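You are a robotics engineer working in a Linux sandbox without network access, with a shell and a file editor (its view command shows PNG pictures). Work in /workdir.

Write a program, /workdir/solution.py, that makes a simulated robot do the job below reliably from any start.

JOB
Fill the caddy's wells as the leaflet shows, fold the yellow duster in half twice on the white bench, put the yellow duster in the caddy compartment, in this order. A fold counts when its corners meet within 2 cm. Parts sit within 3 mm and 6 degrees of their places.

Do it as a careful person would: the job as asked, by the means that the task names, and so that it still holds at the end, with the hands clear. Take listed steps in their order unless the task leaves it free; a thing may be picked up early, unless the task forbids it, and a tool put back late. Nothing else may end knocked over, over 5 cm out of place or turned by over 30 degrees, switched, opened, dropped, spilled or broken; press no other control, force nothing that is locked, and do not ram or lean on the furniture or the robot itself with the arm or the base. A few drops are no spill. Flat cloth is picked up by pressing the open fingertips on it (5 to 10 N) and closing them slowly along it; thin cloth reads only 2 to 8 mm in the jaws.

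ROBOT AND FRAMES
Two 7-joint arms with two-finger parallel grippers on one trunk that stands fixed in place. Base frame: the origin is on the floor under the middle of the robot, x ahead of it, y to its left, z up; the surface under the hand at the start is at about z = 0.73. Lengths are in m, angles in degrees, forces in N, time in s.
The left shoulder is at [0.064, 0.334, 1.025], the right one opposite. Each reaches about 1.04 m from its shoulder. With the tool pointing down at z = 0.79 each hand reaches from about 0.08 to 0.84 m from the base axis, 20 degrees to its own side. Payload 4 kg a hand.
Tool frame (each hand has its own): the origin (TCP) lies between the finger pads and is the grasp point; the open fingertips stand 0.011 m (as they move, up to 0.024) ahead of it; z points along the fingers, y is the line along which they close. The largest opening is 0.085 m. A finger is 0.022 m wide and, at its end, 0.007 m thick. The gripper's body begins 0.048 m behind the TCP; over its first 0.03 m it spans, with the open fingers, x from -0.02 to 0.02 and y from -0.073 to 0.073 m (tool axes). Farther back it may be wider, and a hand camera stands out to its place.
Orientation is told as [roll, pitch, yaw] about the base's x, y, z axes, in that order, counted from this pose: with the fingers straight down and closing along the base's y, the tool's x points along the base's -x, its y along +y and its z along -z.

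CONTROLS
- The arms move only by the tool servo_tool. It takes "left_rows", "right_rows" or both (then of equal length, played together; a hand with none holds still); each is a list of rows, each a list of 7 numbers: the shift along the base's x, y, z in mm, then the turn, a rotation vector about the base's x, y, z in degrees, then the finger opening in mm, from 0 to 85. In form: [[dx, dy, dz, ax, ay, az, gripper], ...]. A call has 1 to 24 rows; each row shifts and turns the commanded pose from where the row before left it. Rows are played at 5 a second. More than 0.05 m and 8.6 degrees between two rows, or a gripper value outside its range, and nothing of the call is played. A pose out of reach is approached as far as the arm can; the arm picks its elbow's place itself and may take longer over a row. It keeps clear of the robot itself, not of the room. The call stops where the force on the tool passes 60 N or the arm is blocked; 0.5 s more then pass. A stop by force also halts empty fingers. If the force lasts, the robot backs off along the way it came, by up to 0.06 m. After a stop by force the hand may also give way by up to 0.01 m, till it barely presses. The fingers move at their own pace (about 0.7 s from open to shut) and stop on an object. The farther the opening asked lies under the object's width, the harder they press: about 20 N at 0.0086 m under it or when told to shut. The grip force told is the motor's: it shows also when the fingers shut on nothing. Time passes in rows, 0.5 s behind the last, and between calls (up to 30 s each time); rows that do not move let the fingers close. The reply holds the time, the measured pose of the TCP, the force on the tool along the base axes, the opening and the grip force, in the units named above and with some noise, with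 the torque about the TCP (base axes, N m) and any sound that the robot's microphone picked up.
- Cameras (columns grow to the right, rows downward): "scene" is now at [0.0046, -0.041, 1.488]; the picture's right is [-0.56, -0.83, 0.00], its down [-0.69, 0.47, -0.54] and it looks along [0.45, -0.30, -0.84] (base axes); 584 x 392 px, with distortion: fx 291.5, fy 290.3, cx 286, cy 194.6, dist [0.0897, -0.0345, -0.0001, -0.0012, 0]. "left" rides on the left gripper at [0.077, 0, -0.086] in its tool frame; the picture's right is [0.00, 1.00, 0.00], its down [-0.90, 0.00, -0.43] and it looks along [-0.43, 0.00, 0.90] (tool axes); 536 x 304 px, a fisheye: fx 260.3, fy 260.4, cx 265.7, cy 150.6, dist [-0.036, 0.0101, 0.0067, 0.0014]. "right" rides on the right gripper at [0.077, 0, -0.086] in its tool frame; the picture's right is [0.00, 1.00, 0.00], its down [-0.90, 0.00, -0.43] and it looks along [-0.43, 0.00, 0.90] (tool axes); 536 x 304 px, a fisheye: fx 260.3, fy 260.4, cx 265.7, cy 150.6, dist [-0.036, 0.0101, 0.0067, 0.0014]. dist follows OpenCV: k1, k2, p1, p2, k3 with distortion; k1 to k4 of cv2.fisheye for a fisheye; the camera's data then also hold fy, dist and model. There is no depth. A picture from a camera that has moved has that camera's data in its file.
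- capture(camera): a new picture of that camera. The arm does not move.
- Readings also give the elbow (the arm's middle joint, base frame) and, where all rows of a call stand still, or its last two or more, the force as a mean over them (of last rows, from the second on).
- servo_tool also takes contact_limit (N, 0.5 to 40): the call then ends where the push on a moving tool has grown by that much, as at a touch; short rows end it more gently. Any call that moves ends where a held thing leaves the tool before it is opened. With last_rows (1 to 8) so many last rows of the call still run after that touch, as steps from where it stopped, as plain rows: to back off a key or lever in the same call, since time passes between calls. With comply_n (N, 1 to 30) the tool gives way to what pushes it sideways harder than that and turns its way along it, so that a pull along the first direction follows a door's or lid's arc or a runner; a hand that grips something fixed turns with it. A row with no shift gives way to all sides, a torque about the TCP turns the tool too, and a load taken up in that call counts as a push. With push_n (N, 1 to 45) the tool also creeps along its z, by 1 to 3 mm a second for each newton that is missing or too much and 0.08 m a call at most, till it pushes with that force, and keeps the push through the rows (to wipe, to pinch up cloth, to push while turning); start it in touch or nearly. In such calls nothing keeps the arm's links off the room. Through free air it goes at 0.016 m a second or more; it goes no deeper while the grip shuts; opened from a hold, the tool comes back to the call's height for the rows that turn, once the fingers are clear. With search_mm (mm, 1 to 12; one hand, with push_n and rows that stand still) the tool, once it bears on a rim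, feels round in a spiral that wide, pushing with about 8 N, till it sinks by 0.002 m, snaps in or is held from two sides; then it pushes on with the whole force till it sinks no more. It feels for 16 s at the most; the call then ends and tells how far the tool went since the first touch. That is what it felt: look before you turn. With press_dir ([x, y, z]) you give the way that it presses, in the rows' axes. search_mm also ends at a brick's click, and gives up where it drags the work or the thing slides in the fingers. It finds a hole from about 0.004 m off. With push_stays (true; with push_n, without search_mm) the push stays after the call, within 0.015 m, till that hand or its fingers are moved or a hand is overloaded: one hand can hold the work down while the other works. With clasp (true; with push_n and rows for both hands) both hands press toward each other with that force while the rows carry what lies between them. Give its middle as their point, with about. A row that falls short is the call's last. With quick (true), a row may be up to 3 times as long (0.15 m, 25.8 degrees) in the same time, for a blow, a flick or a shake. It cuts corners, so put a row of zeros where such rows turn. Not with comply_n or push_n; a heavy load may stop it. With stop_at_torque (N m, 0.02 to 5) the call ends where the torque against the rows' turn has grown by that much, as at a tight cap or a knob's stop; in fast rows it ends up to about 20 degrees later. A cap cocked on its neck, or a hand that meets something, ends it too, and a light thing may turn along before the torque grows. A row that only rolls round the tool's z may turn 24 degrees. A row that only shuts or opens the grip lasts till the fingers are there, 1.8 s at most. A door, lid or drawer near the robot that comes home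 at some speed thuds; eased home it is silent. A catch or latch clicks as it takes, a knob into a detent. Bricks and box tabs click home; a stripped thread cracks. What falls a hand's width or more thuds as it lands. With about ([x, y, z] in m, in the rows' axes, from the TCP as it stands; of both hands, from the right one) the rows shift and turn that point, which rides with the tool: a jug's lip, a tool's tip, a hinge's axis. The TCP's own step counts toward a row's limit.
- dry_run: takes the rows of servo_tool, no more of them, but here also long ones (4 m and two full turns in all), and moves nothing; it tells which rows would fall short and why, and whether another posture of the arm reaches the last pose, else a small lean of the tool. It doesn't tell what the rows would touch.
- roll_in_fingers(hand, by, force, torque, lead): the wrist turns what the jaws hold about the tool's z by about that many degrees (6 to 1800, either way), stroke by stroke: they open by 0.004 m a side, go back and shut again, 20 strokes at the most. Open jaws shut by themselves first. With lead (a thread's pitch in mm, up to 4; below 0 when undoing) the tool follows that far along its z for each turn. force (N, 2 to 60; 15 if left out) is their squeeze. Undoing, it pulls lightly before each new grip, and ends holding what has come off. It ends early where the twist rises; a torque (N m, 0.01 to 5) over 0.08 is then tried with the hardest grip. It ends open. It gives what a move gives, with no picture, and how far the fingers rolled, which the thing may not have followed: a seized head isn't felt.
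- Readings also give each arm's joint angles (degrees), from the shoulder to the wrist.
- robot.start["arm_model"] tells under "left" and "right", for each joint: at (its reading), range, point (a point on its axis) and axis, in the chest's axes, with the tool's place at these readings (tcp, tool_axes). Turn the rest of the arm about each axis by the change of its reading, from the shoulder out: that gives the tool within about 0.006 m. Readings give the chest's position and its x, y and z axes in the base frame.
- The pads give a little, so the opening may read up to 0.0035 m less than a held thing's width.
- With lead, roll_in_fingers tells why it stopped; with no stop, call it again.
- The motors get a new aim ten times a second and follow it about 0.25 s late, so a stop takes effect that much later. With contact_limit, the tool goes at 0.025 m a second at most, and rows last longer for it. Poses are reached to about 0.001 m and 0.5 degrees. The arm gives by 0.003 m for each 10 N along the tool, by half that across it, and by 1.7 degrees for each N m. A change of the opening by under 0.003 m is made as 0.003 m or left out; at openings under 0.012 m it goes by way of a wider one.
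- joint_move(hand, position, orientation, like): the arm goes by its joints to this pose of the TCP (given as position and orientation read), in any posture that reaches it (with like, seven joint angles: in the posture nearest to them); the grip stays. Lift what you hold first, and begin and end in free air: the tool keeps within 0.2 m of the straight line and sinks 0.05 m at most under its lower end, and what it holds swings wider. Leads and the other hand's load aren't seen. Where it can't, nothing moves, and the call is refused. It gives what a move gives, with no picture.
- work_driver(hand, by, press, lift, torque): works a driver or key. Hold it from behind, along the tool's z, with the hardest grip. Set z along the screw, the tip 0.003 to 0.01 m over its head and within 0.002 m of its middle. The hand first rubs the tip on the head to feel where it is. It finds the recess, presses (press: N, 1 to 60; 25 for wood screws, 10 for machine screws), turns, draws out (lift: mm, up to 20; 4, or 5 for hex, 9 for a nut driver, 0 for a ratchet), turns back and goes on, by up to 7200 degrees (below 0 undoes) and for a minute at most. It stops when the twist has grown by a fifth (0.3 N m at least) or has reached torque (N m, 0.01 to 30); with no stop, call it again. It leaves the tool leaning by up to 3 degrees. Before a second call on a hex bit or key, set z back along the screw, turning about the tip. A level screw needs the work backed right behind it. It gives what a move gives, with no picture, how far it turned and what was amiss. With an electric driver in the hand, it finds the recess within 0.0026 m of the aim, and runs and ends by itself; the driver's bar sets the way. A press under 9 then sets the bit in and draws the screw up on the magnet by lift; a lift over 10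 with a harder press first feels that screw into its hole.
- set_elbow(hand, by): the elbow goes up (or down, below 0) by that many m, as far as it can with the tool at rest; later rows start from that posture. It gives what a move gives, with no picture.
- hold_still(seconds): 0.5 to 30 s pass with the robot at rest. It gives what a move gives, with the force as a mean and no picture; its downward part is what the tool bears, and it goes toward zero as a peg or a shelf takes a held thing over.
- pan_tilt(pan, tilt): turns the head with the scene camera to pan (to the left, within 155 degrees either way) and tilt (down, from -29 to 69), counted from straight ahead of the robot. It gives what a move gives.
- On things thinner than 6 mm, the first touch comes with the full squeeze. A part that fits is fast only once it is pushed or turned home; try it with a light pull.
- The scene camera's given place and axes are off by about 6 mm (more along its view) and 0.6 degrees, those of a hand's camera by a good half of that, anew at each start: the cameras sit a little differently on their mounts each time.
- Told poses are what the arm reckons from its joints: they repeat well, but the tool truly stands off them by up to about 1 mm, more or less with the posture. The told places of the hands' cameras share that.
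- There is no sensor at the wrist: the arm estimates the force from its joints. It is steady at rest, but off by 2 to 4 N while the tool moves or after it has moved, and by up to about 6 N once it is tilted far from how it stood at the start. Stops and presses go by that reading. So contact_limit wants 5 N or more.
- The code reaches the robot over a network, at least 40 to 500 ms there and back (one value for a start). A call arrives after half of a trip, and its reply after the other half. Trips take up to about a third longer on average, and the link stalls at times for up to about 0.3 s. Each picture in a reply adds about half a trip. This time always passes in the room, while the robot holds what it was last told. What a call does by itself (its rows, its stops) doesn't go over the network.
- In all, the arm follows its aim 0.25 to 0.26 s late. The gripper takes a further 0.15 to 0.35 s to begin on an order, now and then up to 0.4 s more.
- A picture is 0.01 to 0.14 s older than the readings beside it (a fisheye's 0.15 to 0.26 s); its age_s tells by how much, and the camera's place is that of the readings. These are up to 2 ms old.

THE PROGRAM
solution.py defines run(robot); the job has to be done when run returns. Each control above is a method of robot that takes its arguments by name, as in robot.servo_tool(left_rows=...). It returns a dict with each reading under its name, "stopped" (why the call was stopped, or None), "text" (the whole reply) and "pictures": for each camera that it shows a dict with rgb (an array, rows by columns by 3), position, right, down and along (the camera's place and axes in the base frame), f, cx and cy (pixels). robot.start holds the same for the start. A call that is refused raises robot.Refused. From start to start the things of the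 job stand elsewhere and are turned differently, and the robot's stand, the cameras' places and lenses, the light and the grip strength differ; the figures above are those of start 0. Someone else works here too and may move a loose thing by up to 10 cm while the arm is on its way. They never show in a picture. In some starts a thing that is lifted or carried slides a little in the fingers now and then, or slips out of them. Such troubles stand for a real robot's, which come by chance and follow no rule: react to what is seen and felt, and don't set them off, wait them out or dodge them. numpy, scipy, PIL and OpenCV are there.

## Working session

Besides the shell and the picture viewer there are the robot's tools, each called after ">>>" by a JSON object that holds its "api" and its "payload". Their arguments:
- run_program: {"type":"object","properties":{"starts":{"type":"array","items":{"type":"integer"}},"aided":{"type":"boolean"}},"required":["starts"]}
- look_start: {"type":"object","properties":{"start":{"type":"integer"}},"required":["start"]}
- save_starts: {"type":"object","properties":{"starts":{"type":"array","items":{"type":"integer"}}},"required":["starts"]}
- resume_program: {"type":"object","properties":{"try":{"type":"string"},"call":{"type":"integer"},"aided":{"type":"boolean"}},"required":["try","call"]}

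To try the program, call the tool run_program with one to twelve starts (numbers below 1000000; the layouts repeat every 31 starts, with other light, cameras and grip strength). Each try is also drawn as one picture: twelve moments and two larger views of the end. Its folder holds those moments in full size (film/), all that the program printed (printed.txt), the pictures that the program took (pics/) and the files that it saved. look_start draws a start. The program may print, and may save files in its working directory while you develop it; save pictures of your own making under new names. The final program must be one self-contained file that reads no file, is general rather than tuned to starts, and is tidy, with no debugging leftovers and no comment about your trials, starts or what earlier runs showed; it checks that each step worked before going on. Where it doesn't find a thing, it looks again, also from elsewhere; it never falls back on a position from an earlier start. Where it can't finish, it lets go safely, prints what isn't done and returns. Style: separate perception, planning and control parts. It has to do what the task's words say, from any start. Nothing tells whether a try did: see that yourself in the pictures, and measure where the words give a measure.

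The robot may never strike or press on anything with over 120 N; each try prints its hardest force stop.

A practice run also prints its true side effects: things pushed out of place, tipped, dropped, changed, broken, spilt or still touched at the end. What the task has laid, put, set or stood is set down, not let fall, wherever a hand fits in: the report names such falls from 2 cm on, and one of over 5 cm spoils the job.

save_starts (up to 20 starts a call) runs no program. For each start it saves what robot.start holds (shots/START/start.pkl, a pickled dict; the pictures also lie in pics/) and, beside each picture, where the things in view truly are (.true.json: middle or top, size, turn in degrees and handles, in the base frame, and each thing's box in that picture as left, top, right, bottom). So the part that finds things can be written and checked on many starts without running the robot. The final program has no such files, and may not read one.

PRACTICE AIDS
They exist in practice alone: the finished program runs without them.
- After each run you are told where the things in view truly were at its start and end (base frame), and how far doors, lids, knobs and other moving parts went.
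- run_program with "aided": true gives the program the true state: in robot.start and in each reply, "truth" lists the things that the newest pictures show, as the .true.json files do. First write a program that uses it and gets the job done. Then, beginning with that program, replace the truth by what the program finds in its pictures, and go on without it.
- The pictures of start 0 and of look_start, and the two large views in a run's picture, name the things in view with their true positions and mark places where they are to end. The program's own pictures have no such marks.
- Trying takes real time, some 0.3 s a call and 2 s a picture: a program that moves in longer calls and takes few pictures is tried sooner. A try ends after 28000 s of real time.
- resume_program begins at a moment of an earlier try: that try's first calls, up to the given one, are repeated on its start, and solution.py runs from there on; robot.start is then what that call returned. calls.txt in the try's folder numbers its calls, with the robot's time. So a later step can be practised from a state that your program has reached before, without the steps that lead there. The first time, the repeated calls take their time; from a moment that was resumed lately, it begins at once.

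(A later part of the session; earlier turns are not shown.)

```bash
cd /workdir && cat src/57_duster.py && cat tmp/x2.py && cat build.sh final.sh
```

```text
# --------------------------------------------------------------------------------------
# Perception: the duster
# --------------------------------------------------------------------------------------

DIAGONALS = rectangle((-1.0, 1.0), (-1.0, 1.0))
# The duster at one stage of folding: its depth and width, and the height of its top.
Stage = namedtuple("Stage", "depth width top")
FLAT = Stage(DUSTER_SIDE, DUSTER_SIDE, BENCH_TOP + 0.001)
HALVED = Stage(DUSTER_SIDE, 0.124, BENCH_TOP + 0.002)
QUARTERED = Stage(0.124, 0.124, BENCH_TOP + 0.004)
STOWED = QUARTERED._replace(top=CADDY_FLOOR + 0.004)
# corners: near right, far right, far left, near left; shown: which of them were in plain view, not inferred;
# area: which cells of the bench's grid are yellow (1), are not (0) or were not seen (nan).
Sheet = namedtuple("Sheet", "corners shown area")


def yellowness(view):
    return np.clip(likeness(view.colour, YELLOW, 0.9) * 3 - 0.25, 0, 1)


def past_duster(view):
    """The same picture, not valid where the duster shows."""
    yellow = cv2.morphologyEx((yellowness(view) > 0.5).astype(np.uint8), cv2.MORPH_OPEN, np.ones((5, 5), np.uint8))
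    return view.masked(cv2.morphologyEx(yellow, cv2.MORPH_CLOSE, np.ones((15, 15), np.uint8)))


def bench_grid(scene):
    return Grid(scene.bench, (-0.34, 0.2), (-0.4, 0.4), 0.00125)


def yellow_area(views, scene, stage):
    """The largest yellow patch, seen from above."""
    hiding = scene.bodies() + [caddy_box(scene.caddy)] * (stage is not STOWED)
    yellow = bench_grid(scene).paint([view.without(hiding) for view in views], map(yellowness, views), stage.top, np.nan)
    patches = cv2.morphologyEx((yellow > 0.5).astype(np.uint8), cv2.MORPH_OPEN, np.ones((2, 2), np.uint8), anchor=(0, 0))
    groups, _ = ndimage.label(cv2.dilate(patches, np.ones((21, 21), np.uint8)))
    largest = np.argmax(np.bincount((groups * patches).ravel(), minlength=2)[1:]) + 1
    return np.where(np.isnan(yellow), np.nan, ndimage.binary_fill_holes((groups == largest) & (yellow > 0.5)))


def corner_of(grid, area, direction, among=True):
    """The yellow that lies farthest in a direction, and whether all around it was seen."""
    reach = np.where((area == 1) & among, grid.points @ unit(direction), -np.inf)
    corner = grid.points[reach >= reach.max() - 0.0012].mean(axis=0) + 0.003 * unit(direction)
    return level(corner, BENCH_TOP), not np.isnan(area[length(grid.points - corner) < 0.008]).any()


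def find_duster(views, scene, stage):
    """The duster as these views show it; None if they show next to nothing of it."""
    grid, area = bench_grid(scene), yellow_area(views, scene, stage)
    if np.nansum(area) * grid.cell ** 2 < 0.003:
        return None
    _, _, angle = cv2.minAreaRect(grid.local[area == 1][:, :2].astype(np.float32))
    axes = grid.frame.R @ turn(UP * wrap(4 * np.radians(angle)) / 4)
    corners, shown = map(np.array, zip(*(corner_of(grid, area, axes @ diagonal) for diagonal in DIAGONALS)))
    if shown.sum() >= 2:
        model = DIAGONALS * [stage.depth / 2, stage.width / 2, 0.0]
        model, middle = model - model[shown].mean(axis=0), corners[shown].mean(axis=0)
        yaw = np.arctan2(np.cross(model, corners - middle)[shown, 2].sum(), np.sum((model * (corners - middle))[shown]))
        corners[~shown] = place(upright(*middle, yaw), model)[~shown]
    return Sheet(corners, shown, area)


def corner_near(view, scene, guess, direction):
    """The corner of the halved duster that points in a direction; the guess if the view doesn't show it near there."""
    grid, area = bench_grid(scene), yellow_area([view], scene, HALVED)
    near = length(grid.points - guess) < 0.05
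    if np.any(near & (area == 1)):
        corner, shown = corner_of(grid, area, direction, near)
        if shown and length(corner - guess) < 0.035:
            return corner
    return guess


def frame_of(corners):
    """The frame in the middle of four corners."""
    ahead, left = DIAGONALS.T[:2] @ corners
    return upright(*corners.mean(axis=0), heading(ahead + np.cross(left, UP)))


def lies_as_before(scene, sheet, before):
    """Whether the duster is where it was, in all of the bench's top that was seen both times."""
    on_top = bench_grid(scene).local[..., 0] > 0.015 - BENCH_DEPTH / 2
    differ, common = (cv2.erode((cells & on_top).astype(np.uint8), np.ones((4, 4), np.uint8)).sum()
                      for cells in (abs(sheet.area - before.area) == 1, sheet.area + before.area == 2))
    return differ < 0.02 * common


def size_errors(sheet, stage):
    """By how much the right, far, left and near sides are longer than they should be."""
    return length(sheet.corners - np.roll(sheet.corners, -1, axis=0)) - [stage.depth, stage.width] * 2


def yellow_reach(view, starts, direction, most):
    """How far the yellow reaches from these points on the bench along a direction; nan if the view doesn't show it."""
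    steps = np.arange(0, most, 0.0005)
    yellow, shown = view.sample(yellowness(view), starts[:, None] + steps[:, None] * direction)
    last = np.argmax(np.cumsum((yellow - 0.5) * shown, axis=1), axis=1)
    clear = [steps[k] for k, row in zip(last, shown) if 4 <= k < len(steps) - 5 and row[k - 4:k + 5].all()]
    return np.median(clear) if len(clear) > 1 else np.nan


def flanks(view, anchor, inward):
    """How far the duster reaches to either side of a pinch on its middle line."""
    starts = anchor + np.outer(np.linspace(-0.008, 0.012, 7), inward)
    return np.array([0.06 + yellow_reach(view, starts + 0.06 * side, side, 0.09) for side in np.outer([1, -1], np.cross(inward, UP))])
from plan import *
import re
run=sys.argv[1]
for s in starts_of(run):
    d=f'runs/{run}_start{s}'
    for f in sorted(glob.glob(d+'/v_*right.pkl'))[::-1]:
        D=pickle.load(open(f,'rb'))
        if D['by'][1]=='fold_again': break
    v=pview(f); sc=truth_scene(s%31); sc.filled=list(PARTS); sc.move_caddy(sc.caddy)
    l=next(l for l in open(d+'/log.txt') if 'CORNER' in l); g=place(sc.bench,[*map(lambda x:int(x)/1000,re.search(r'\((-?\d+) (-?\d+)\)',l).groups()),0])
    grid,area=bench_grid(sc),yellow_area([v],sc,HALVED); near=length(grid.points-g)<0.05
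    c,sh=corner_of(grid,area,sc.bench.R@[1,-1,0],near); print(s,(near&(area==1)).sum(),sh,local_to(sc.bench,c)*1000,local_to(sc.bench,g)*1000,np.isnan(area[near]).mean())
#!/bin/bash
# usage: build.sh [extra files appended]
cd /workdir
python3 - "$@" <<'P'
import sys,glob
parts=[open(f).read().strip('\n') for f in sorted(glob.glob('src/*.py'))+sys.argv[1:]]
open('solution.py','w').write('\n\n\n'.join(parts)+'\n')
P
python3 -c "import ast;ast.parse(open('/workdir/solution.py').read())" && wc -l solution.py
#!/bin/bash
cd /workdir
python3 - <<'P'
import glob,re,ast
parts=[open(f).read().strip('\n') for f in sorted(glob.glob('src/*.py'))]
lines=[l for l in '\n\n\n'.join(parts).split('\n') if not re.match(r"\s*(log|rel)\(",l)]
s='\n'.join(lines)+'\n'
ast.parse(s); open('solution.py','w').write(s)
print(len(lines),'lines; leftovers:',re.findall(r"\b(?:log|rel|MM|label_truth)\(|_tb\b|truth",s))
P
python3 tmp/lint.py
```

```bash
cd /workdir && cat src/87_fold.py && cat src/75_cloth.py
```

```text
# --------------------------------------------------------------------------------------
# Control: folding and stowing the duster
# --------------------------------------------------------------------------------------

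GIVE = 0.0003
ONE_LAYER = 0.0012


class Folder:
    """Folds the duster and stows it. `touch` tells, by hand, where the pinched cloth is in the tool frame."""

    def __init__(self, bench):
        self.bench, self.rig, self.scene = bench, bench.rig, bench.scene
        self.ahead, self.left = self.scene.bench.R.T[:2]
        self.sheet, self.glimpse, self.touch = None, None, {}

    def middle(self):
        return frame_of(self.sheet.corners)

    def find(self, stage, near):
        """Finds the duster's corners from over a point; the more often it has to look elsewhere, the fewer will do."""
        self.bench.use("right")
        views, aside = [], [0 * UP, 0 * UP, -self.left, self.ahead, -self.ahead, self.left]
        for way, enough in zip(aside, (4, 3, 2, 2, 2, 1)):
            views.append(self.bench.look_over(near + 0.08 * way, BENCH_TOP, (-0.035, 0.0, 0.1 + 0.6 * stage.width)))
            self.sheet = find_duster(views, self.scene, stage)
            log('FIND', len(views), self.sheet and (self.sheet.shown * 1, MM(self.sheet.corners), (size_errors(self.sheet, stage) * 1000).round()))
            if self.sheet is not None:
                if self.sheet.shown.sum() >= enough:
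                    return
                near = (self.sheet.corners.sum(axis=0) + self.sheet.corners[~self.sheet.shown].sum(axis=0)) / (8 - self.sheet.shown.sum())
        raise Setback("the duster was not found")

    def glance(self, stage, hands):
        """Looks from where these hands are whether the duster has been moved, and if so finds it anew."""
        sheet = find_duster([self.rig.look(hand) for hand in hands], self.scene, stage)
        log('GLANCE', sheet and (sheet.shown * 1, MM(sheet.corners), lies_as_before(self.scene, sheet, self.sheet)))
        if sheet is not None and sheet.shown.all():
            self.sheet = sheet
        elif not any(lies_as_before(self.scene, sheet, before) for before in (self.sheet, self.glimpse) if sheet and before):
            self.find(stage, frame_of((sheet or self.sheet).corners).p)
        self.glimpse = sheet

    def hover(self, pinches, lift):
        for hand, pinch in pinches.items():
            pose = pinch_pose(pinch, lift=lift)
            self.bench.travel(hand, leaned_into_reach(hand, pose.p, pose.R), pinch.width)

    def is_over(self, pinches):
        return all(length(level(self.rig.aim[hand].p - pinch_pose(pinch).p)) < 0.02
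                   and length(turn_vector(self.rig.aim[hand].R @ pinch_pose(pinch).R.T)) < 0.3 for hand, pinch in pinches.items())

    def set_on(self, pinches, force):
        """Sets the open fingertips on the cloth with this force, and tells how high each hand is then aimed."""
        rig = self.rig
        rig.move({hand: pinch_pose(pinch, lift=0.03) for hand, pinch in pinches.items()})
        rig.move({hand: pinch_pose(pinch, lift=0.004) for hand, pinch in pinches.items()}, 0.012)
        rig.settle(*pinches)
        rig.move({hand: pinch_pose(pinch, lift=0.003) for hand, pinch in pinches.items()})
        rig.press(list(pinches), force, rows=6)
        lifts = {hand: rig.pose[hand].p[2] - pinch_pose(pinch).p[2] - GIVE * force for hand, pinch in pinches.items()}
        log('PRESS', [(round(lifts[hand] * 1000, 1), round(tilt_of(pinch)), rig.force(hand)[2]) for hand, pinch in pinches.items()])
        rig.aim.update({hand: pinch_pose(pinch, lift=lifts[hand]) for hand, pinch in pinches.items()})
        return lifts

    def pinch(self, pinches, force):
        """Closes the fingers slowly along the cloth, easing off for the last of it, and tells the poses of what they hold."""
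        rig, last = self.rig, 0.012
        lifts = self.set_on(pinches, force)
        width = max(pinch.width for pinch in pinches.values())
        openings = np.linspace(width, last, round((width - last) / 0.007) + 1)
        for wider, opening in zip(openings, openings[1:]):
            poses = {hand: pinch_pose(pinch, opening, lifts[hand]) for hand, pinch in pinches.items()}
            rig.play({hand: [(pose, wider), (pose, opening)] for hand, pose in poses.items()})
        log('GATHERED', [rig.force(hand) for hand in pinches])
        eased = {hand: moved(poses[hand], UP * (GIVE * force + 0.001)) for hand in pinches}
        if rig.play({hand: [(pose, last), (pose, 0.0), (pose, 0.0)] for hand, pose in eased.items()}):
            rig.play({hand: [(pose, 0.0)] * 2 for hand, pose in eased.items()})
        for _ in range(5):
            before = [rig.width(hand) for hand in pinches]
            rig.wait(1.0)
            if np.allclose(before, [rig.width(hand) for hand in pinches], atol=0.0003):
                break
        log('FIRM', [rig.width(hand) * 1000 for hand in pinches])
        self.touch = {hand: local_to(rig.aim[hand], pinch.anchor) for hand, pinch in pinches.items()}
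        return self.held()

    def held(self):
        return {hand: Pose(place(self.rig.aim[hand], touch), self.rig.aim[hand].R) for hand, touch in self.touch.items()}

    def holds(self):
        return all(self.rig.width(hand) > ONE_LAYER for hand in self.touch)

    def carry(self, stations, step=0.012, floor=LOWEST_FINGER):
        stopped = self.rig.follow(carrying(self.touch, stations, step, floor))
        if stopped or not self.holds():
            raise Setback(f"the duster was not carried through: {stopped or 'it left the fingers'}")

    def release(self, hand, opening, away):
        """Opens the fingers a little and slides them out of the cloth."""
        rig = self.rig
        del self.touch[hand]
        rise = max(lowest(rig.aim[hand], 0.003) - lowest(rig.aim[hand], opening), 0.0)
        rig.play({hand: [(moved(rig.aim[hand], UP * rise), opening)] * 3})
        rig.shift([hand], away, 0.008)
        rig.move({hand: leaned_into_reach(hand, rig.aim[hand].p + UP * 0.06, rig.aim[hand].R)}, 0.02)

    def unpinch(self, pinches):
        """Spreads out again what the fingers have gathered."""
        rig, self.touch = self.rig, {}
        rig.move({hand: pinch_pose(pinch, 0.0, -0.002) for hand, pinch in pinches.items()})
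        rig.play({hand: [(pinch_pose(pinch, opening, -0.002), opening) for opening in np.linspace(0.008, pinch.width + 0.012, 12)]
                  for hand, pinch in pinches.items()})
        rig.shift(list(pinches), UP * 0.04)

    def slide(self, stage, pinch, frames):
        """Slides the duster through frames under two fingertips, unless it turns out to have been moved meanwhile."""
        rig, hand = self.rig, "right"
        self.bench.use(hand)
        self.hover({hand: pinch}, 0.12)
        self.glance(stage, [hand])
        if length(self.middle().p - frames[0].p) > 0.01 or not self.is_over({hand: pinch}):
            return False
        self.set_on({hand: pinch}, 6)
        stopped = rig.follow({hand: in_rows(sliding(rig.aim[hand], frames), 0.008)})
        rig.shift([hand], UP * 0.03, 0.01)
        if stopped:
            raise Setback(f"the duster could not be slid along: {stopped}")
        self.find(stage, frames[-1].p)
        rel('twisted' if len(frames) > 5 else 'dragged')
        return True

    def draw(self, stage, by):
        frames = [moved(self.middle(), share * by) for share in (0.0, 0.5, 1.0)]
        pinch = drag_pinch(low_terrain(self.scene), "right", frames, 0.0 if stage is QUARTERED else 0.07)
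        if pinch is None:
            raise Setback("the duster is out of reach")
        self.slide(stage, pinch, frames)

    def draw_into_place(self):
        """Slides the flat duster to where both hands can take it well."""
        scene = self.scene
        for attempt in range(5):
            frame = self.middle()
            spot = folding_spot(scene, frame)
            if spot is None:
                raise Setback("there is no room to fold the duster")
            terrain = low_terrain(scene)
            log('SPOT', MM(frame.p), MM(spot.p), spot_cost(scene, terrain, frame), spot_cost(scene, terrain, spot))
            if spot_cost(scene, terrain, frame) < spot_cost(scene, terrain, spot) + 2 + 2 * attempt:
                return
            self.draw(FLAT, spot.p - frame.p)

    def take_ridge(self):
        """Pinches the middle line of the flat duster at both ends, and tells the poses of what the fingers hold."""
        rig, scene = self.rig, self.scene
        for attempt in range(6):
            self.draw_into_place()
            before = self.middle()
            pinches = ridge_pinches(low_terrain(scene), before)
            if pinches is None:
                continue
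            try:
                self.hover(dict(reversed(pinches.items())), 0.11)
            except Setback as setback:
                print(f"yellow duster: {setback}")
                self.bench.park_both("right")
                continue
            self.glance(FLAT, HANDS)
            rel('flat')
            pinches = ridge_pinches(low_terrain(scene), self.middle())
            if pinches is None or not self.is_over(pinches):
                continue
            held = self.pinch(pinches, 6)
            sides = np.array([flanks(rig.look(hand), pinch.anchor, unit(level(self.middle().p - pinch.anchor))) for hand, pinch in pinches.items()])
            log('FLANKS', sides.ravel() * 1000)
            rel('pinched', pinches)
            if self.holds() and not np.any(abs(np.diff(sides)) > 0.009 + 0.001 * attempt):
                return held
            self.unpinch(pinches)
        raise Setback("the duster's middle could not be pinched up")

    def fold_once(self):
        rig, scene = self.rig, self.scene
        self.bench.use("left")
        self.find(FLAT, place(scene.bench, [-0.09, -0.15, 0.0]))
        self.take_ridge()
        self.carry({hand: [pose, moved(pose, UP * 0.02)] for hand, pose in self.held().items()}, 0.004)
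        for stations in ridge_ways(scene, self.held()):
            if rig.would_reach(carrying(self.touch, stations)):
                break
        else:
            raise Setback("there is no way to lay the duster down")
        self.carry(stations)
        self.release("left", 0.022, self.ahead * 0.02 + UP * 0.004)
        self.bench.park("left")
        rel('fold1')
        way = swing_way(scene, self.held()["right"])
        self.carry({"right": way}, 0.008)
        self.release("right", 0.022, self.left * 0.015 + UP * 0.004)
        self.find(HALVED, way[-1].p - 0.11 * self.ahead - 0.046 * self.left)
        rel('swung')
        self.check_size(HALVED)

    def check_size(self, stage):
        log('SIZE', (size_errors(self.sheet, stage) * 1000).round())
        errors = size_errors(self.sheet, stage)
        if errors.max() > 0.035 or errors.min() < -0.05:
            raise Setback("the duster's corners don't meet")

    def draw_to_edge(self, stage):
        """Sees to it that the duster's near side stands out over the bench's edge, and tells the grips that fit it."""
        for attempt in range(6):
            frame = near_side(self.sheet, stage)
            by, grips = way_to_edge(self.scene, frame.p, stage), edge_grips(self.scene, frame)
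            log('TO EDGE', by @ self.scene.bench.R * 1000)
            if abs(by @ self.ahead) < 0.004 + 0.001 * attempt and grips:
                return grips
            self.draw(stage, by)
        raise Setback("the duster could not be brought to the bench's edge")

    def turn_round(self, hand):
        """Turns the folded duster round, so that its open ends come to the bench's edge."""
        terrain = low_terrain(self.scene)
        for _ in range(5):
            frame = self.middle()
            by = way_to_edge(self.scene, frame.p - QUARTERED.depth / 2 * self.ahead + ASIDE * self.left, QUARTERED)
            plan = half_turn(terrain, hand, frame, frame.p + by) or half_turn(terrain, hand, frame, frame.p)
            if plan is None:
                self.draw(QUARTERED, (place(self.scene.bench, [-0.22, -0.2, 0.0]) - frame.p) / 2)
            elif self.slide(QUARTERED, *plan):
                return
        raise Setback("the folded duster could not be turned round")

    def take_by_faces(self, hand, stage, plan):
        """Takes the duster by its near side, and tells the grip and the way on from it.

        plan pairs the grips that fit with their ways on, the best first.
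        """
        rig, touch = self.rig, {hand: FACES_TOUCH}
        for _ in range(4):
            for grip, way in plan(self.draw_to_edge(stage)):
                down = way_in(grip)
                self.bench.travel(hand, leaned_into_reach(hand, down[0].p + UP * 0.06, down[0].R, FACES_TOUCH), FACES_WIDTH)
                rig.rearrange(hand)
                if rig.would_reach(carrying(touch, {hand: down + way}, floor=0.0)):
                    break
            else:
                raise Setback("there is no way to take the duster at the bench's edge")
            before = self.middle().p
            self.glance(stage, [hand])
            if length(self.middle().p - before) > 0.008 or length(rig.aim[hand].p - down[0].p) > 0.1:
                continue
            log('FACES', MM(grip.point), grip[2:], grip.forward @ self.scene.bench.R, round(least_bend(way)), MM(way[-1].p), round(np.degrees(np.arcsin(-way[-1].R[2, 2]))))
            stopped = rig.follow(carrying(touch, {hand: down[:3]}, 0.03, 0.0))
            rig.settle(hand)
            log('LOW', stopped, np.round(rig.reply['right_joint angles']), rig.force(hand))
            rel('low')
            stopped = stopped or rig.follow(carrying(touch, {hand: down[2:]}, 0.01, 0.0))
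            if not stopped:
                for opening in (0.03, 0.014, 0.0, 0.0):
                    rig.grip([hand], opening, 1)
                rel('clamped')
                log('CLAMP', rig.width(hand) * 1000, rig.force(hand))
                if rig.width(hand) > ONE_LAYER:
                    self.touch = touch
                    return grip, way
            rig.grip([hand], FACES_WIDTH)
            rig.follow(carrying(touch, {hand: [Pose(place(rig.aim[hand], FACES_TOUCH), rig.aim[hand].R)] + down[2::-1]}, 0.02, 0.0))
            self.find(stage, before)
        raise Setback("the duster could not be taken at the bench's edge")

    def far_end(self):
        return self.sheet.corners[1:3].mean(axis=0)

    def fold_again(self):
        """Turns the strip's near end over; from the top of its arch it looks where the far corner has got to."""
        hand, terrain = "right", low_terrain(self.scene)

        def plan(grips):
            return best_first([(0, grip, way) for grip in grips if (way := folding_way(terrain, hand, grip, self.far_end()))])

        grip, way = self.take_by_faces(hand, HALVED, plan)
        self.carry({hand: way[:2]}, 0.008, 0.0)
        self.carry({hand: way[1:4]}, floor=0.0)
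        guess = self.sheet.corners[1] + level(way[-1].p - grip.point) - fold_span(grip, self.far_end()) * grip.forward
< truncated lines 287-378 >
...pinch.width if opening is None else opening)]
    return Pose(pinch.anchor + UP * lift - pinch.R @ touch, pinch.R)


def tilt_of(pinch):
    return np.degrees(np.arcsin(pinch.R[2, 0]))


def low_terrain(scene):
    """The terrain for work with the fingertips on the bench."""
    return Terrain(scene, 0.008, -0.004)


def ridge_pinches(terrain, frame):
    """By hand, the pinch at its end of the flat duster's middle line; None if one can't be made."""
    pinches = {}
    for hand, side in zip(HANDS, (1, -1)):
        anchor = place(frame, [0.0, side * (DUSTER_SIDE / 2 - RIDGE_INSET), 0.001])
        options = (Pinch(anchor, frame.R[:, 0], tool_frame(-frame.R[:, 1], tilt), RIDGE_WIDTH) for tilt in range(RIDGE_TILT, 40))
        pinches[hand] = next((pinch for pinch in options if can_take(hand, pinch_pose(pinch))), None)
        if pinches[hand] is None or terrain.lift(pinch_pose(pinches[hand]), hand_skin(RIDGE_WIDTH)) > 0:
            return None
    return pinches


def spot_cost(scene, terrain, frame):
    """How ill a place suits the first fold."""
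    rim = place(frame, polygon(rectangle(*np.outer([1, 1], [-0.5, 0.5])) * DUSTER_SIDE, 8)[0])
    x, y, _ = local_to(scene.bench, rim).T
    if x.min() < -BENCH_DEPTH / 2 - 0.003 or y.min() < -BENCH_WIDTH / 2 or scene.ground(rim, 0.004).max() > BENCH_TOP:
        return np.inf
    pinches = ridge_pinches(terrain, frame)
    return sum(map(tilt_of, pinches.values())) if pinches else np.inf


def folding_spot(scene, frame):
    """Where the flat duster, turned as it is, is best pinched by both hands."""
    terrain = low_terrain(scene)
    points = place(scene.bench, lattice(np.arange(-0.17, -0.09, 0.01), np.arange(-0.23, -0.07, 0.01), 0.0).reshape(-1, 3))
    costs = np.array([spot_cost(scene, terrain, Pose(point, frame.R)) for point in points]).reshape(8, -1)
    costs = np.minimum(ndimage.maximum_filter(costs, 3), costs + 8).ravel() + 20 * length(points - frame.p)
    return Pose(points[np.argmin(costs)], frame.R) if np.isfinite(costs.min()) else None


def sliding(pose, frames):
    """The tool's poses, from this one on, while the duster under its fingertips goes through these frames."""
    return [compose(frame, compose(inverse(frames[0]), pose)) for frame in frames]


def drag_pinch(terrain, hand, frames, lead, tilts=range(0, 45, 3)):
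    """The open fingertips on the duster, side by side and `lead` ahead of its middle, to slide it through frames; or None."""
    start, way = frames[0], unit(frames[-1].p - frames[0].p)
    anchor, angles = level(start.p + lead * way, BENCH_TOP + 0.001), heading(start.R[:, 0]) + HEADINGS
    options = [(tilt + 25 * abs(np.cross(along(angle), way)[2]) + 10 * (sign < 0), angle, sign * tilt)
               for angle in angles for tilt in tilts for sign in (1, -1)]
    for _, angle, tilt in sorted(options):
        pinch = Pinch(anchor, along(angle + np.pi / 2), tool_frame(along(angle), tilt), DRAG_WIDTH)
        poses = sliding(pinch_pose(pinch), frames)
        if all(in_reach(hand, pose) for pose in poses) and is_free(terrain, hand, poses, DRAG_WIDTH):
            return pinch
    return None


def half_turn(terrain, hand, frame, goal):
    """The fingertips on the folded duster's middle, and the frames that turn it round and take it on to a point; or None."""
    for side, by in itertools.product((1, -1), (-np.pi, np.pi)):
        pinch = Pinch(level(frame.p, BENCH_TOP + 0.001), frame.R[:, 1], tool_frame(side * frame.R[:, 0]), DRAG_WIDTH)
        by += wrap(heading(terrain.grid.frame.R[:, 0]) - heading(frame.R[:, 0]))
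        frames = [Pose(frame.p, turn(UP * angle) @ frame.R) for angle in np.linspace(0, by, 13)]
        frames.append(Pose(goal, frames[-1].R))
        poses = sliding(pinch_pose(pinch), frames)
        if all(in_reach(hand, pose) for pose in poses) and is_free(terrain, hand, poses, DRAG_WIDTH):
            return pinch, frames
    return None


def leaning(R, direction, degrees):
    """The tool's axes with the wrist swung toward a direction."""
    return turn(np.cross(UP, direction) * np.radians(degrees)) @ R


def lowest(pose, opening):
    """How high the hand's lowest point is."""
    return place(pose, hand_skin(opening))[:, 2].min()


def carrying(touches, stations, step=0.012, floor=LOWEST_FINGER):
    """Rows that take the pinched cloth through stations. By hand: where the cloth is in the tool frame, and
    for each station where it is to be, with the tool's axes."""
    ways = {hand: [] for hand in touches}
    for k in range(1, len(next(iter(stations.values())))):
        legs = {hand: (way[k - 1], way[k].p - way[k - 1].p, turn_vector(way[k].R @ way[k - 1].R.T)) for hand, way in stations.items()}
        count = int(max(max(length(shift) / step, length(by) / 0.07) for _, shift, by in legs.values())) + 1
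        for hand, (start, shift, by) in legs.items():
            for share in np.arange(1, count + 1) / count:
                pose = leaned_into_reach(hand, start.p + shift * share, turn(by * share) @ start.R, touches[hand])
                ways[hand].append(moved(pose, UP * max(floor - lowest(pose, 0.003), 0.0)))
    return ways


def past_plate(scene):
    """The leftmost place along the bench's near edge at which a level hand is well clear of the robot's plate."""
    plate = local_to(scene.bench, rectangle(*ROBOT_PLATE, BENCH_TOP))
    return plate[plate[:, 0] > -BENCH_DEPTH / 2 - 0.1, 1].min(initial=0.1) - 0.055


def strip_middle(scene, y):
    """How far to the left the middle of the halved duster is laid: near y, with room to swing it round."""
    spots = lattice(np.arange(-0.28, -0.04, 0.01), np.arange(-0.2, 0.1, 0.005), 0.0)
    taken = spots[scene.ground(place(scene.bench, spots)) > BENCH_TOP]
    return max(min(y, -0.15, taken[:, 1].min(initial=0.1) - 0.185, past_plate(scene) - 0.062), -0.235)


def ridge_ways(scene, held):
    """Ways for both hands to lift the duster by its middle line, so that its halves hang together, and to lay it down.

    The first ones draw it onto the bench over the near edge, with the hands leaning more and more away from the robot.
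    """
    ahead, left = scene.bench.R.T[:2]
    middle, across = (held["left"].p + held["right"].p) / 2, held["left"].p - held["right"].p
    square = turn(UP * wrap(heading(left) - heading(across)))
    y = strip_middle(scene, local_to(scene.bench, middle)[1])
    over_edge = ((-0.335, 0.10), (-0.335, 0.05), (-0.27, 0.04), (RIDGE_END - 0.033, 0.015), (RIDGE_END, 0.006))
    on_top = ((-0.27, 0.13), (-0.19, 0.085), (-0.07, 0.006))
    for stops, leans in ((over_edge, (0, 0)), (over_edge, (15, 0)), (over_edge, (25, 0)), (over_edge, (25, 15)),
                         (over_edge, (35, 25)), (on_top, (15, 15)), (on_top, (30, 15))):
        stations = {}
        for hand, side, lean in zip(HANDS, (1, -1), leans):
            out = side * (length(across) / 2 + 0.002)
            stations[hand] = [held[hand], moved(held[hand], UP * stops[0][1])] + [
                Pose(place(scene.bench, [x, y + out, z + 0.001]), leaning(square @ held[hand].R, ahead, lean)) for x, z in stops]
        wrists = [pose.p - WRIST_BACK * pose.R[:, 2] for pose in stations["left"][2:]]
        if length(level(wrists - SHOULDER["right"])).min() > 0.21:
            yield stations


def swing_way(scene, held):
    """Stations for the hand that keeps the right end of the crease. It draws that end round to the back, about the
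    point where the strip turns by itself."""
    pivot = held.p + scene.bench.R @ SWING_PIVOT
    return [Pose(pivot + R @ (held.p - pivot), R @ held.R) for R in turn(np.outer(np.linspace(0, SWING, 11), UP))]


def by_faces(grip, ahead=0.0, up=0.0, dip=None):
    """A station for a grip, that far ahead and up from its point."""
    R = leaning(tool_frame(grip.side * np.cross(UP, grip.forward)), -grip.forward, 90 - (grip.dip if dip is None else dip))
    return Pose(grip.point + ahead * grip.forward + up * UP, R @ turn([0.0, np.radians(grip.askew) * grip.side, 0.0]))


def tool_at(station):
    """The tool's pose while the jaws hold the duster by its faces at a station."""
    return Pose(station.p - station.R @ FACES_TOUCH, station.R)


def fits_at_edge(scene, pose):
    """Whether the open hand, low in front of the bench, is clear of the robot's plate and the table beside the bench."""
    points = place(pose, hand_skin(FACES_WIDTH))
    beside = local_to(scene.bench, points)[:, 1] < 0.01 - BENCH_WIDTH / 2
    over_plate = within(upright(0, 0, 0, 0), ROBOT_PLATE, points, 0.015)
    return bool(np.all(points[:, 2] > np.where(over_plate, ROBOT_PLATE_TOP + 0.025, np.where(beside, BENCH_TOP + 0.012, 0.0))))


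def near_side(sheet, stage):
    """The frame at the point by which the duster is taken: the middle of the strip's end, or near the packet's corners."""
    R = frame_of(sheet.corners).R
    return Pose(sheet.corners[1:3].mean(axis=0) + R @ [-stage.depth, ASIDE * (stage is QUARTERED), 0.0], R)


def way_to_edge(scene, point, stage):
    """The shift that brings this point of the duster out over the bench's edge, where it can be taken."""
    x, y, _ = local_to(scene.bench, point)
    leftmost = min(past_plate(scene), lifting_place(scene)) if stage is QUARTERED else past_plate(scene)
    return scene.bench.R @ [-BENCH_DEPTH / 2 - OVERHANG[stage] - x, min(leftmost - y, 0.0), 0.0]


def edge_grips(scene, frame):
    """The grips at the bench's edge that fit this point of the duster's near side."""
    forward = frame.R[:, 0]
    back = (local_to(scene.bench, frame.p)[0] + BENCH_DEPTH / 2 + GRIP_GAP) / (forward @ scene.bench.R[:, 0])
    grips = (Grip(level(frame.p - back * forward, BENCH_TOP + 0.002), forward, dip, side, askew)
             for side, dip, askew in itertools.product((-1, 1), (GRIP_DIP, GRIP_DIP + 10), GRIP_ASKEW))
    return [grip for grip in grips if fits_at_edge(scene, tool_at(by_faces(grip)))]


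def way_in(grip):
    """Stations from over the bench's edge down in front of it, and on to the grip."""
    return [by_faces(grip, 0.015, 0.15, 90), by_faces(grip, -0.043, 0.06, 52), by_faces(grip, -0.055), by_faces(grip)]


def fold_span(grip, far_end):
    """How far ahead the jaws must go to lay the strip's near end on its far end. It falls a little forward from them."""
    return 2 * (far_end - grip.point) @ grip.forward - DUSTER_SIDE - 0.0055


def over_way(grip, far_end, pull, dip):
    """Stations that pull the strip nearer and take its near end up and over onto its far end, like a page of a book.

    A pulled strip lags and runs a little to the right.
    """
    span = fold_span(grip, far_end) + 0.055 * pull
    drift = 0.07 * pull * np.cross(grip.forward, UP)
    arch = ((0.03, 0.3, 0.12), (0.2, 0.78, 0.42), (0.5, 1, 0.72), (0.75, 0.72, 0.92), (0.92, 0.3, 1), (1, 0, 1))
    return [by_faces(grip)] + [
        moved(by_faces(grip, span * share - pull, 0.44 * span * rise + 0.004 * share, grip.dip + (180 - dip - grip.dip) * turned), drift * share)
        for share, rise, turned in arch]


def folding_way(terrain, hand, grip, far_end):
    """The way over that ends with the fingers as flat as the arm can hold them; or None."""
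    options = sorted((max(dip, 60) + 0.01 * dip + 100 * pull, pull, dip) for pull in (0.0, MAX_PULL / 2, MAX_PULL) for dip in range(43, 110, 4))
    for _, pull, dip in options:
        way = over_way(grip, far_end, pull, dip)
        if all(in_reach(hand, tool_at(station)) for station in way[-3:]):
            if is_free(terrain, hand, carrying({hand: FACES_TOUCH}, {hand: way[2:]})[hand]):
                return way
    return None


def way_up(grip):
    """Stations that raise the folded duster till it hangs."""
    return [by_faces(grip, *stop) for stop in ((), (0.0, 0.025, grip.dip + 8), (0.012, 0.06, 52), (0.045, 0.1, 75), (0.08, 0.14, 90))]


def least_bend(stations):
    """How near the right wrist comes to being straight along a way with the duster held by its faces."""
    return min(wrist_bend("right", pose) for pose in carrying({"right": FACES_TOUCH}, {"right": stations}, 0.03, 0.0)["right"])


def best_first(options):
    """Pairs of a grip and its way on, from such pairs with their costs. A wrist that gets straight swerves or flips over."""
    costs = [cost + 12 * rank + 6 * np.clip(SAFE_BEND - least_bend(way), 0, 20) for rank, (cost, _, way) in enumerate(options)]
    return [options[k][1:] for k in np.argsort(costs)]


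def lifting_place(scene):
    """The leftmost place along the bench's near edge from which the duster is raised with the wrist well bent."""
    for y in np.arange(0.05, -0.2, -0.01):
        point = place(scene.bench, [-BENCH_DEPTH / 2 - GRIP_GAP, y, 0.0])
        if least_bend(way_up(Grip(point, scene.bench.R[:, 0], GRIP_DIP, -1, GRIP_ASKEW[1]))) > SAFE_BEND:
            break
    return y


def stowing_ways(scene, hand, grip, start):
    """Ways from start to hang the duster into the compartment and lay it down there, the gentlest first.

    Each comes with its cost and with the direction in which the duster then lies from the fingers.
    """
    terrain, high, options = Terrain(scene, 0.005, 0.001), CADDY_FLOOR + 0.19, []
    for quarter, off, dip, twist in itertools.product(range(4), {0, grip.askew}, (46, 52, 60, 72), (-1, 0, 1)):
        forward, lengthwise = along(heading(scene.caddy.R[:, 0]) + np.radians(90 * quarter - off)), quarter % 2
        middle = place(scene.caddy, rectangle(*COMPARTMENT).mean(axis=0) - [0.006 * lengthwise, 0.0, 0.0])
        there = grip._replace(point=level(middle, CADDY_FLOOR) + ASIDE * np.cross(UP, forward), forward=forward)
        stops = ((0.067, 1.0, 0.122, 1.0), (0.04, 1.0, 0.098, 0.65), (-0.009, 0.6, 0.06, 0.25), (-0.041, 0.2, 0.027, 0.05), (-0.048, 0.0, 0.006, 0.0))
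        down = [by_faces(there, ahead + (0.035 * drag - 0.005) * lengthwise, up, dip + (90 - dip) * steep) for ahead, drag, up, steep in stops]
        by = wrap(heading(down[0].R[:, 1]) - heading(start.R[:, 1])) + 2 * np.pi * twist
        across = [Pose(level(start.p + (down[0].p - start.p) * share, high), turn(UP * by * share) @ start.R) for share in np.linspace(0, 1, 5)]
        if abs(by) < 4:
            options.append((dip + off + 2 * abs(by) - 10 * lengthwise, [start] + across + down, forward))
    for cost, way, forward in sorted(options, key=lambda option: option[0]):
        poses = carrying({hand: FACES_TOUCH}, {hand: way}, 0.025, CADDY_FLOOR + 0.004)[hand]
        if length(turn_vector(poses[-1].R @ way[-1].R.T)) < 0.15 and is_free(terrain, hand, poses):
            yield cost, way, forward


def is_free(terrain, hand, way, opening=0.008):
    """Whether the hand can pass through these poses without meeting something or overturning its wrist."""
    rolls = [wrist_roll(hand, pose) for pose in way]
    return (max(map(abs, rolls)) < ROLL_LIMIT and abs(np.diff(rolls)).max() < 1
            and all(terrain.lift(pose, hand_skin(opening)) <= 0 for pose in way[::-2]))
```

```bash
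cd /workdir && sed -n 280,400p src/87_fold.py; cat tmp/x1.py; grep -h -E "CORNER|REL arch|REL fold2|REL" runs/049_start612/log.txt | head -40
```

```text
        def plan(grips):
            return best_first([(0, grip, way) for grip in grips if (way := folding_way(terrain, hand, grip, self.far_end()))])

        grip, way = self.take_by_faces(hand, HALVED, plan)
        self.carry({hand: way[:2]}, 0.008, 0.0)
        self.carry({hand: way[1:4]}, floor=0.0)
        guess = self.sheet.corners[1] + level(way[-1].p - grip.point) - fold_span(grip, self.far_end()) * grip.forward
        corner = corner_near(self.rig.look(hand), self.scene, guess, grip.forward + np.cross(grip.forward, UP))
        log('CORNER', MM(guess), MM(corner), (corner - guess) @ self.scene.bench.R * 1000); rel('arch')
        way[4:] = [moved(station, corner - guess) for station in way[4:]]
        self.carry({hand: way[3:5]}, floor=0.0)
        self.carry({hand: way[4:]}, 0.008, BENCH_TOP + 0.0055)
        rel('laid2'); log('JOINTS', np.round(self.rig.reply['right_joint angles']), self.rig.reply['right_elbow'], MM(way[-1].p))
        self.release(hand, 0.022, grip.forward * 0.035 + UP * 0.015)
        self.find(QUARTERED, way[-1].p - 0.045 * grip.forward)
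        rel('fold2')
        self.check_size(QUARTERED)

    def stow(self):
        rig, scene, hand = self.rig, self.scene, "right"

        def plan(grips):
            return best_first([(onward[0], grip, way_up(grip)) for grip in grips
                               if (onward := next(stowing_ways(scene, hand, grip, way_up(grip)[-1]), None))])

        self.turn_round(hand)
        grip, up = self.take_by_faces(hand, QUARTERED, plan)
        self.carry({hand: up}, floor=0.0)
        log('LIFTED', rig.width(hand) * 1000)
        rel('hang3')
        for _ in range(3):
            way, away = self.way_into_caddy(hand, grip)
            self.carry({hand: way[:6]}, 0.02, 0.0)
            astray = self.bench.follow_caddy(past_duster(rig.look(hand)))
            log('CADDY', astray * 1000)
            if astray < 0.006:
                break
        else:
            raise Setback("the caddy does not stay in its place")
        self.carry({hand: way[5:]}, 0.008, CADDY_FLOOR + 0.003)
        rel('laid'); log('JOINTS', np.round(self.rig.reply['right_joint angles']), self.rig.reply['right_elbow'])
        self.release(hand, 0.016, away)
        self.find(STOWED, place(scene.caddy, rectangle(*COMPARTMENT).mean(axis=0)))
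        rel('end')
        if not within(scene.caddy, COMPARTMENT, self.sheet.corners, 0.012).all():
            raise Setback("the duster does not lie inside the compartment")
        self.check_size(STOWED)

    def way_into_caddy(self, hand, grip):
        """The gentlest way into the compartment that the arm can follow, and the shift that frees the fingers after it."""
        for _ in range(2):
            for _, way, forward in stowing_ways(self.scene, hand, grip, self.held()[hand]):
                away = -forward * 0.03 + UP * 0.015
                if self.rig.would_reach(carrying(self.touch, {hand: way + [moved(way[-1], away), moved(way[-1], away + UP * 0.06)]}, floor=0.0)):
                    log('STOW', forward @ self.scene.bench.R, np.degrees(np.arcsin(-way[-1].R[2, 2])))
                    return way, away
            self.bench.unwind(hand)
        raise Setback("there is no way to lay the duster in the compartment")

    def let_go(self):
        """Lays down on the bench what the hands still hold, and opens them."""
        held = self.held()
        if not held:
            return
        middle = np.mean([pose.p for pose in held.values()], axis=0)
        x, y, _ = local_to(self.scene.bench, middle)
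        spot = place(self.scene.bench, [np.clip(x, -0.2, -0.1), np.clip(y, -0.23, -0.13), 0.01])
        over = level(spot, max(middle[2], BENCH_TOP + 0.02 + 1.5 * min(length(level(spot - middle)), 0.12)))
        stations = {hand: [moved(pose, point - middle) for point in (middle, level(middle, over[2]), over, spot)] for hand, pose in held.items()}
        self.rig.follow(carrying(self.touch, stations), contact_limit=15)
        for hand in held:
            self.release(hand, 0.03, UP * 0.02)
from plan import *
import re
ims=[]
for s in (603,612,617,619,620,623):
    d=f'runs/049_start{s}'
    for f in sorted(glob.glob(d+'/v_*right.pkl'))[::-1]:
        D=pickle.load(open(f,'rb'))
        if D['by'][1]=='fold_again': break
    v=pview(f); c=np.array(v.truth['yellow duster']['own_corners']); im=show(v,1,True); dots(im,v.project(c),1,(0,0,255),2); cv2.putText(im,str(s),(5,15),0,.5,(0,0,255)); ims.append(im)
sheet(ims,2)
 536.6 REL flat (-200 6 1) (-204 -244 1) (48 -250 1) (53 -2 1) max 357 top 1 
 560.5 REL pinched (-183 5 1) (-187 -245 1) (33 -249 1) (31 0 1) max 333 top 16 [104, 111, 111, 109]
 590.4 REL fold1 (-287 -28 1) (-285 -278 2) (-280 -274 1) (-278 -30 1) max 250 top 19 gap 8
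 612.9 REL swung (-315 -146 -5) (-68 -127 2) (-70 -127 1) (-317 -136 -6) max 250 top 11 gap 9
 641.8 REL dragged (-317 -146 -14) (-73 -131 2) (-74 -129 1) (-317 -136 -16) max 245 top 11 
 654.9 REL low (-317 -146 -14) (-73 -131 2) (-74 -129 1) (-317 -136 -16) max 245 top 11 
 667.9 REL clamped (-323 -138 1) (-73 -131 2) (-74 -129 1) (-322 -128 -1) max 250 top 14 
 676.6 CORNER (-149 -142) (-149 -142) [0. 0. 0.]
 676.6 REL arch (-284 -137 121) (-153 -156 2) (-151 -151 1) (-283 -128 118) max 180 top 121 
 682.7 REL laid2 (-153 -134 32) (-151 -156 2) (-150 -152 1) (-156 -127 28) max 39 top 33 
 693.9 REL fold2 (-138 -136 2) (-150 -156 1) (-149 -152 1) (-148 -131 3) max 25 top 20 
 726.8 REL twisted (-326 -116 -2) (-316 -97 0) (-315 -100 -4) (-316 -119 1) max 23 top 20 
 740.9 REL low (-326 -116 -2) (-316 -97 0) (-315 -100 -4) (-316 -119 1) max 23 top 20 
 749.4 REL clamped (-324 -116 11) (-314 -97 7) (-314 -100 6) (-314 -119 8) max 22 top 20 
 755.2 REL hang3 (-225 -106 162) (-227 -88 153) (-227 -92 152) (-223 -110 152) max 22 top 162 
 774.5 REL laid (-202 119 41) (-217 129 41) (-217 124 34) (-201 124 36) max 18 top 41 
 787.4 REL end (-198 102 19) (-216 108 16) (-213 109 16) (-196 115 19) max 21 top 36 
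```

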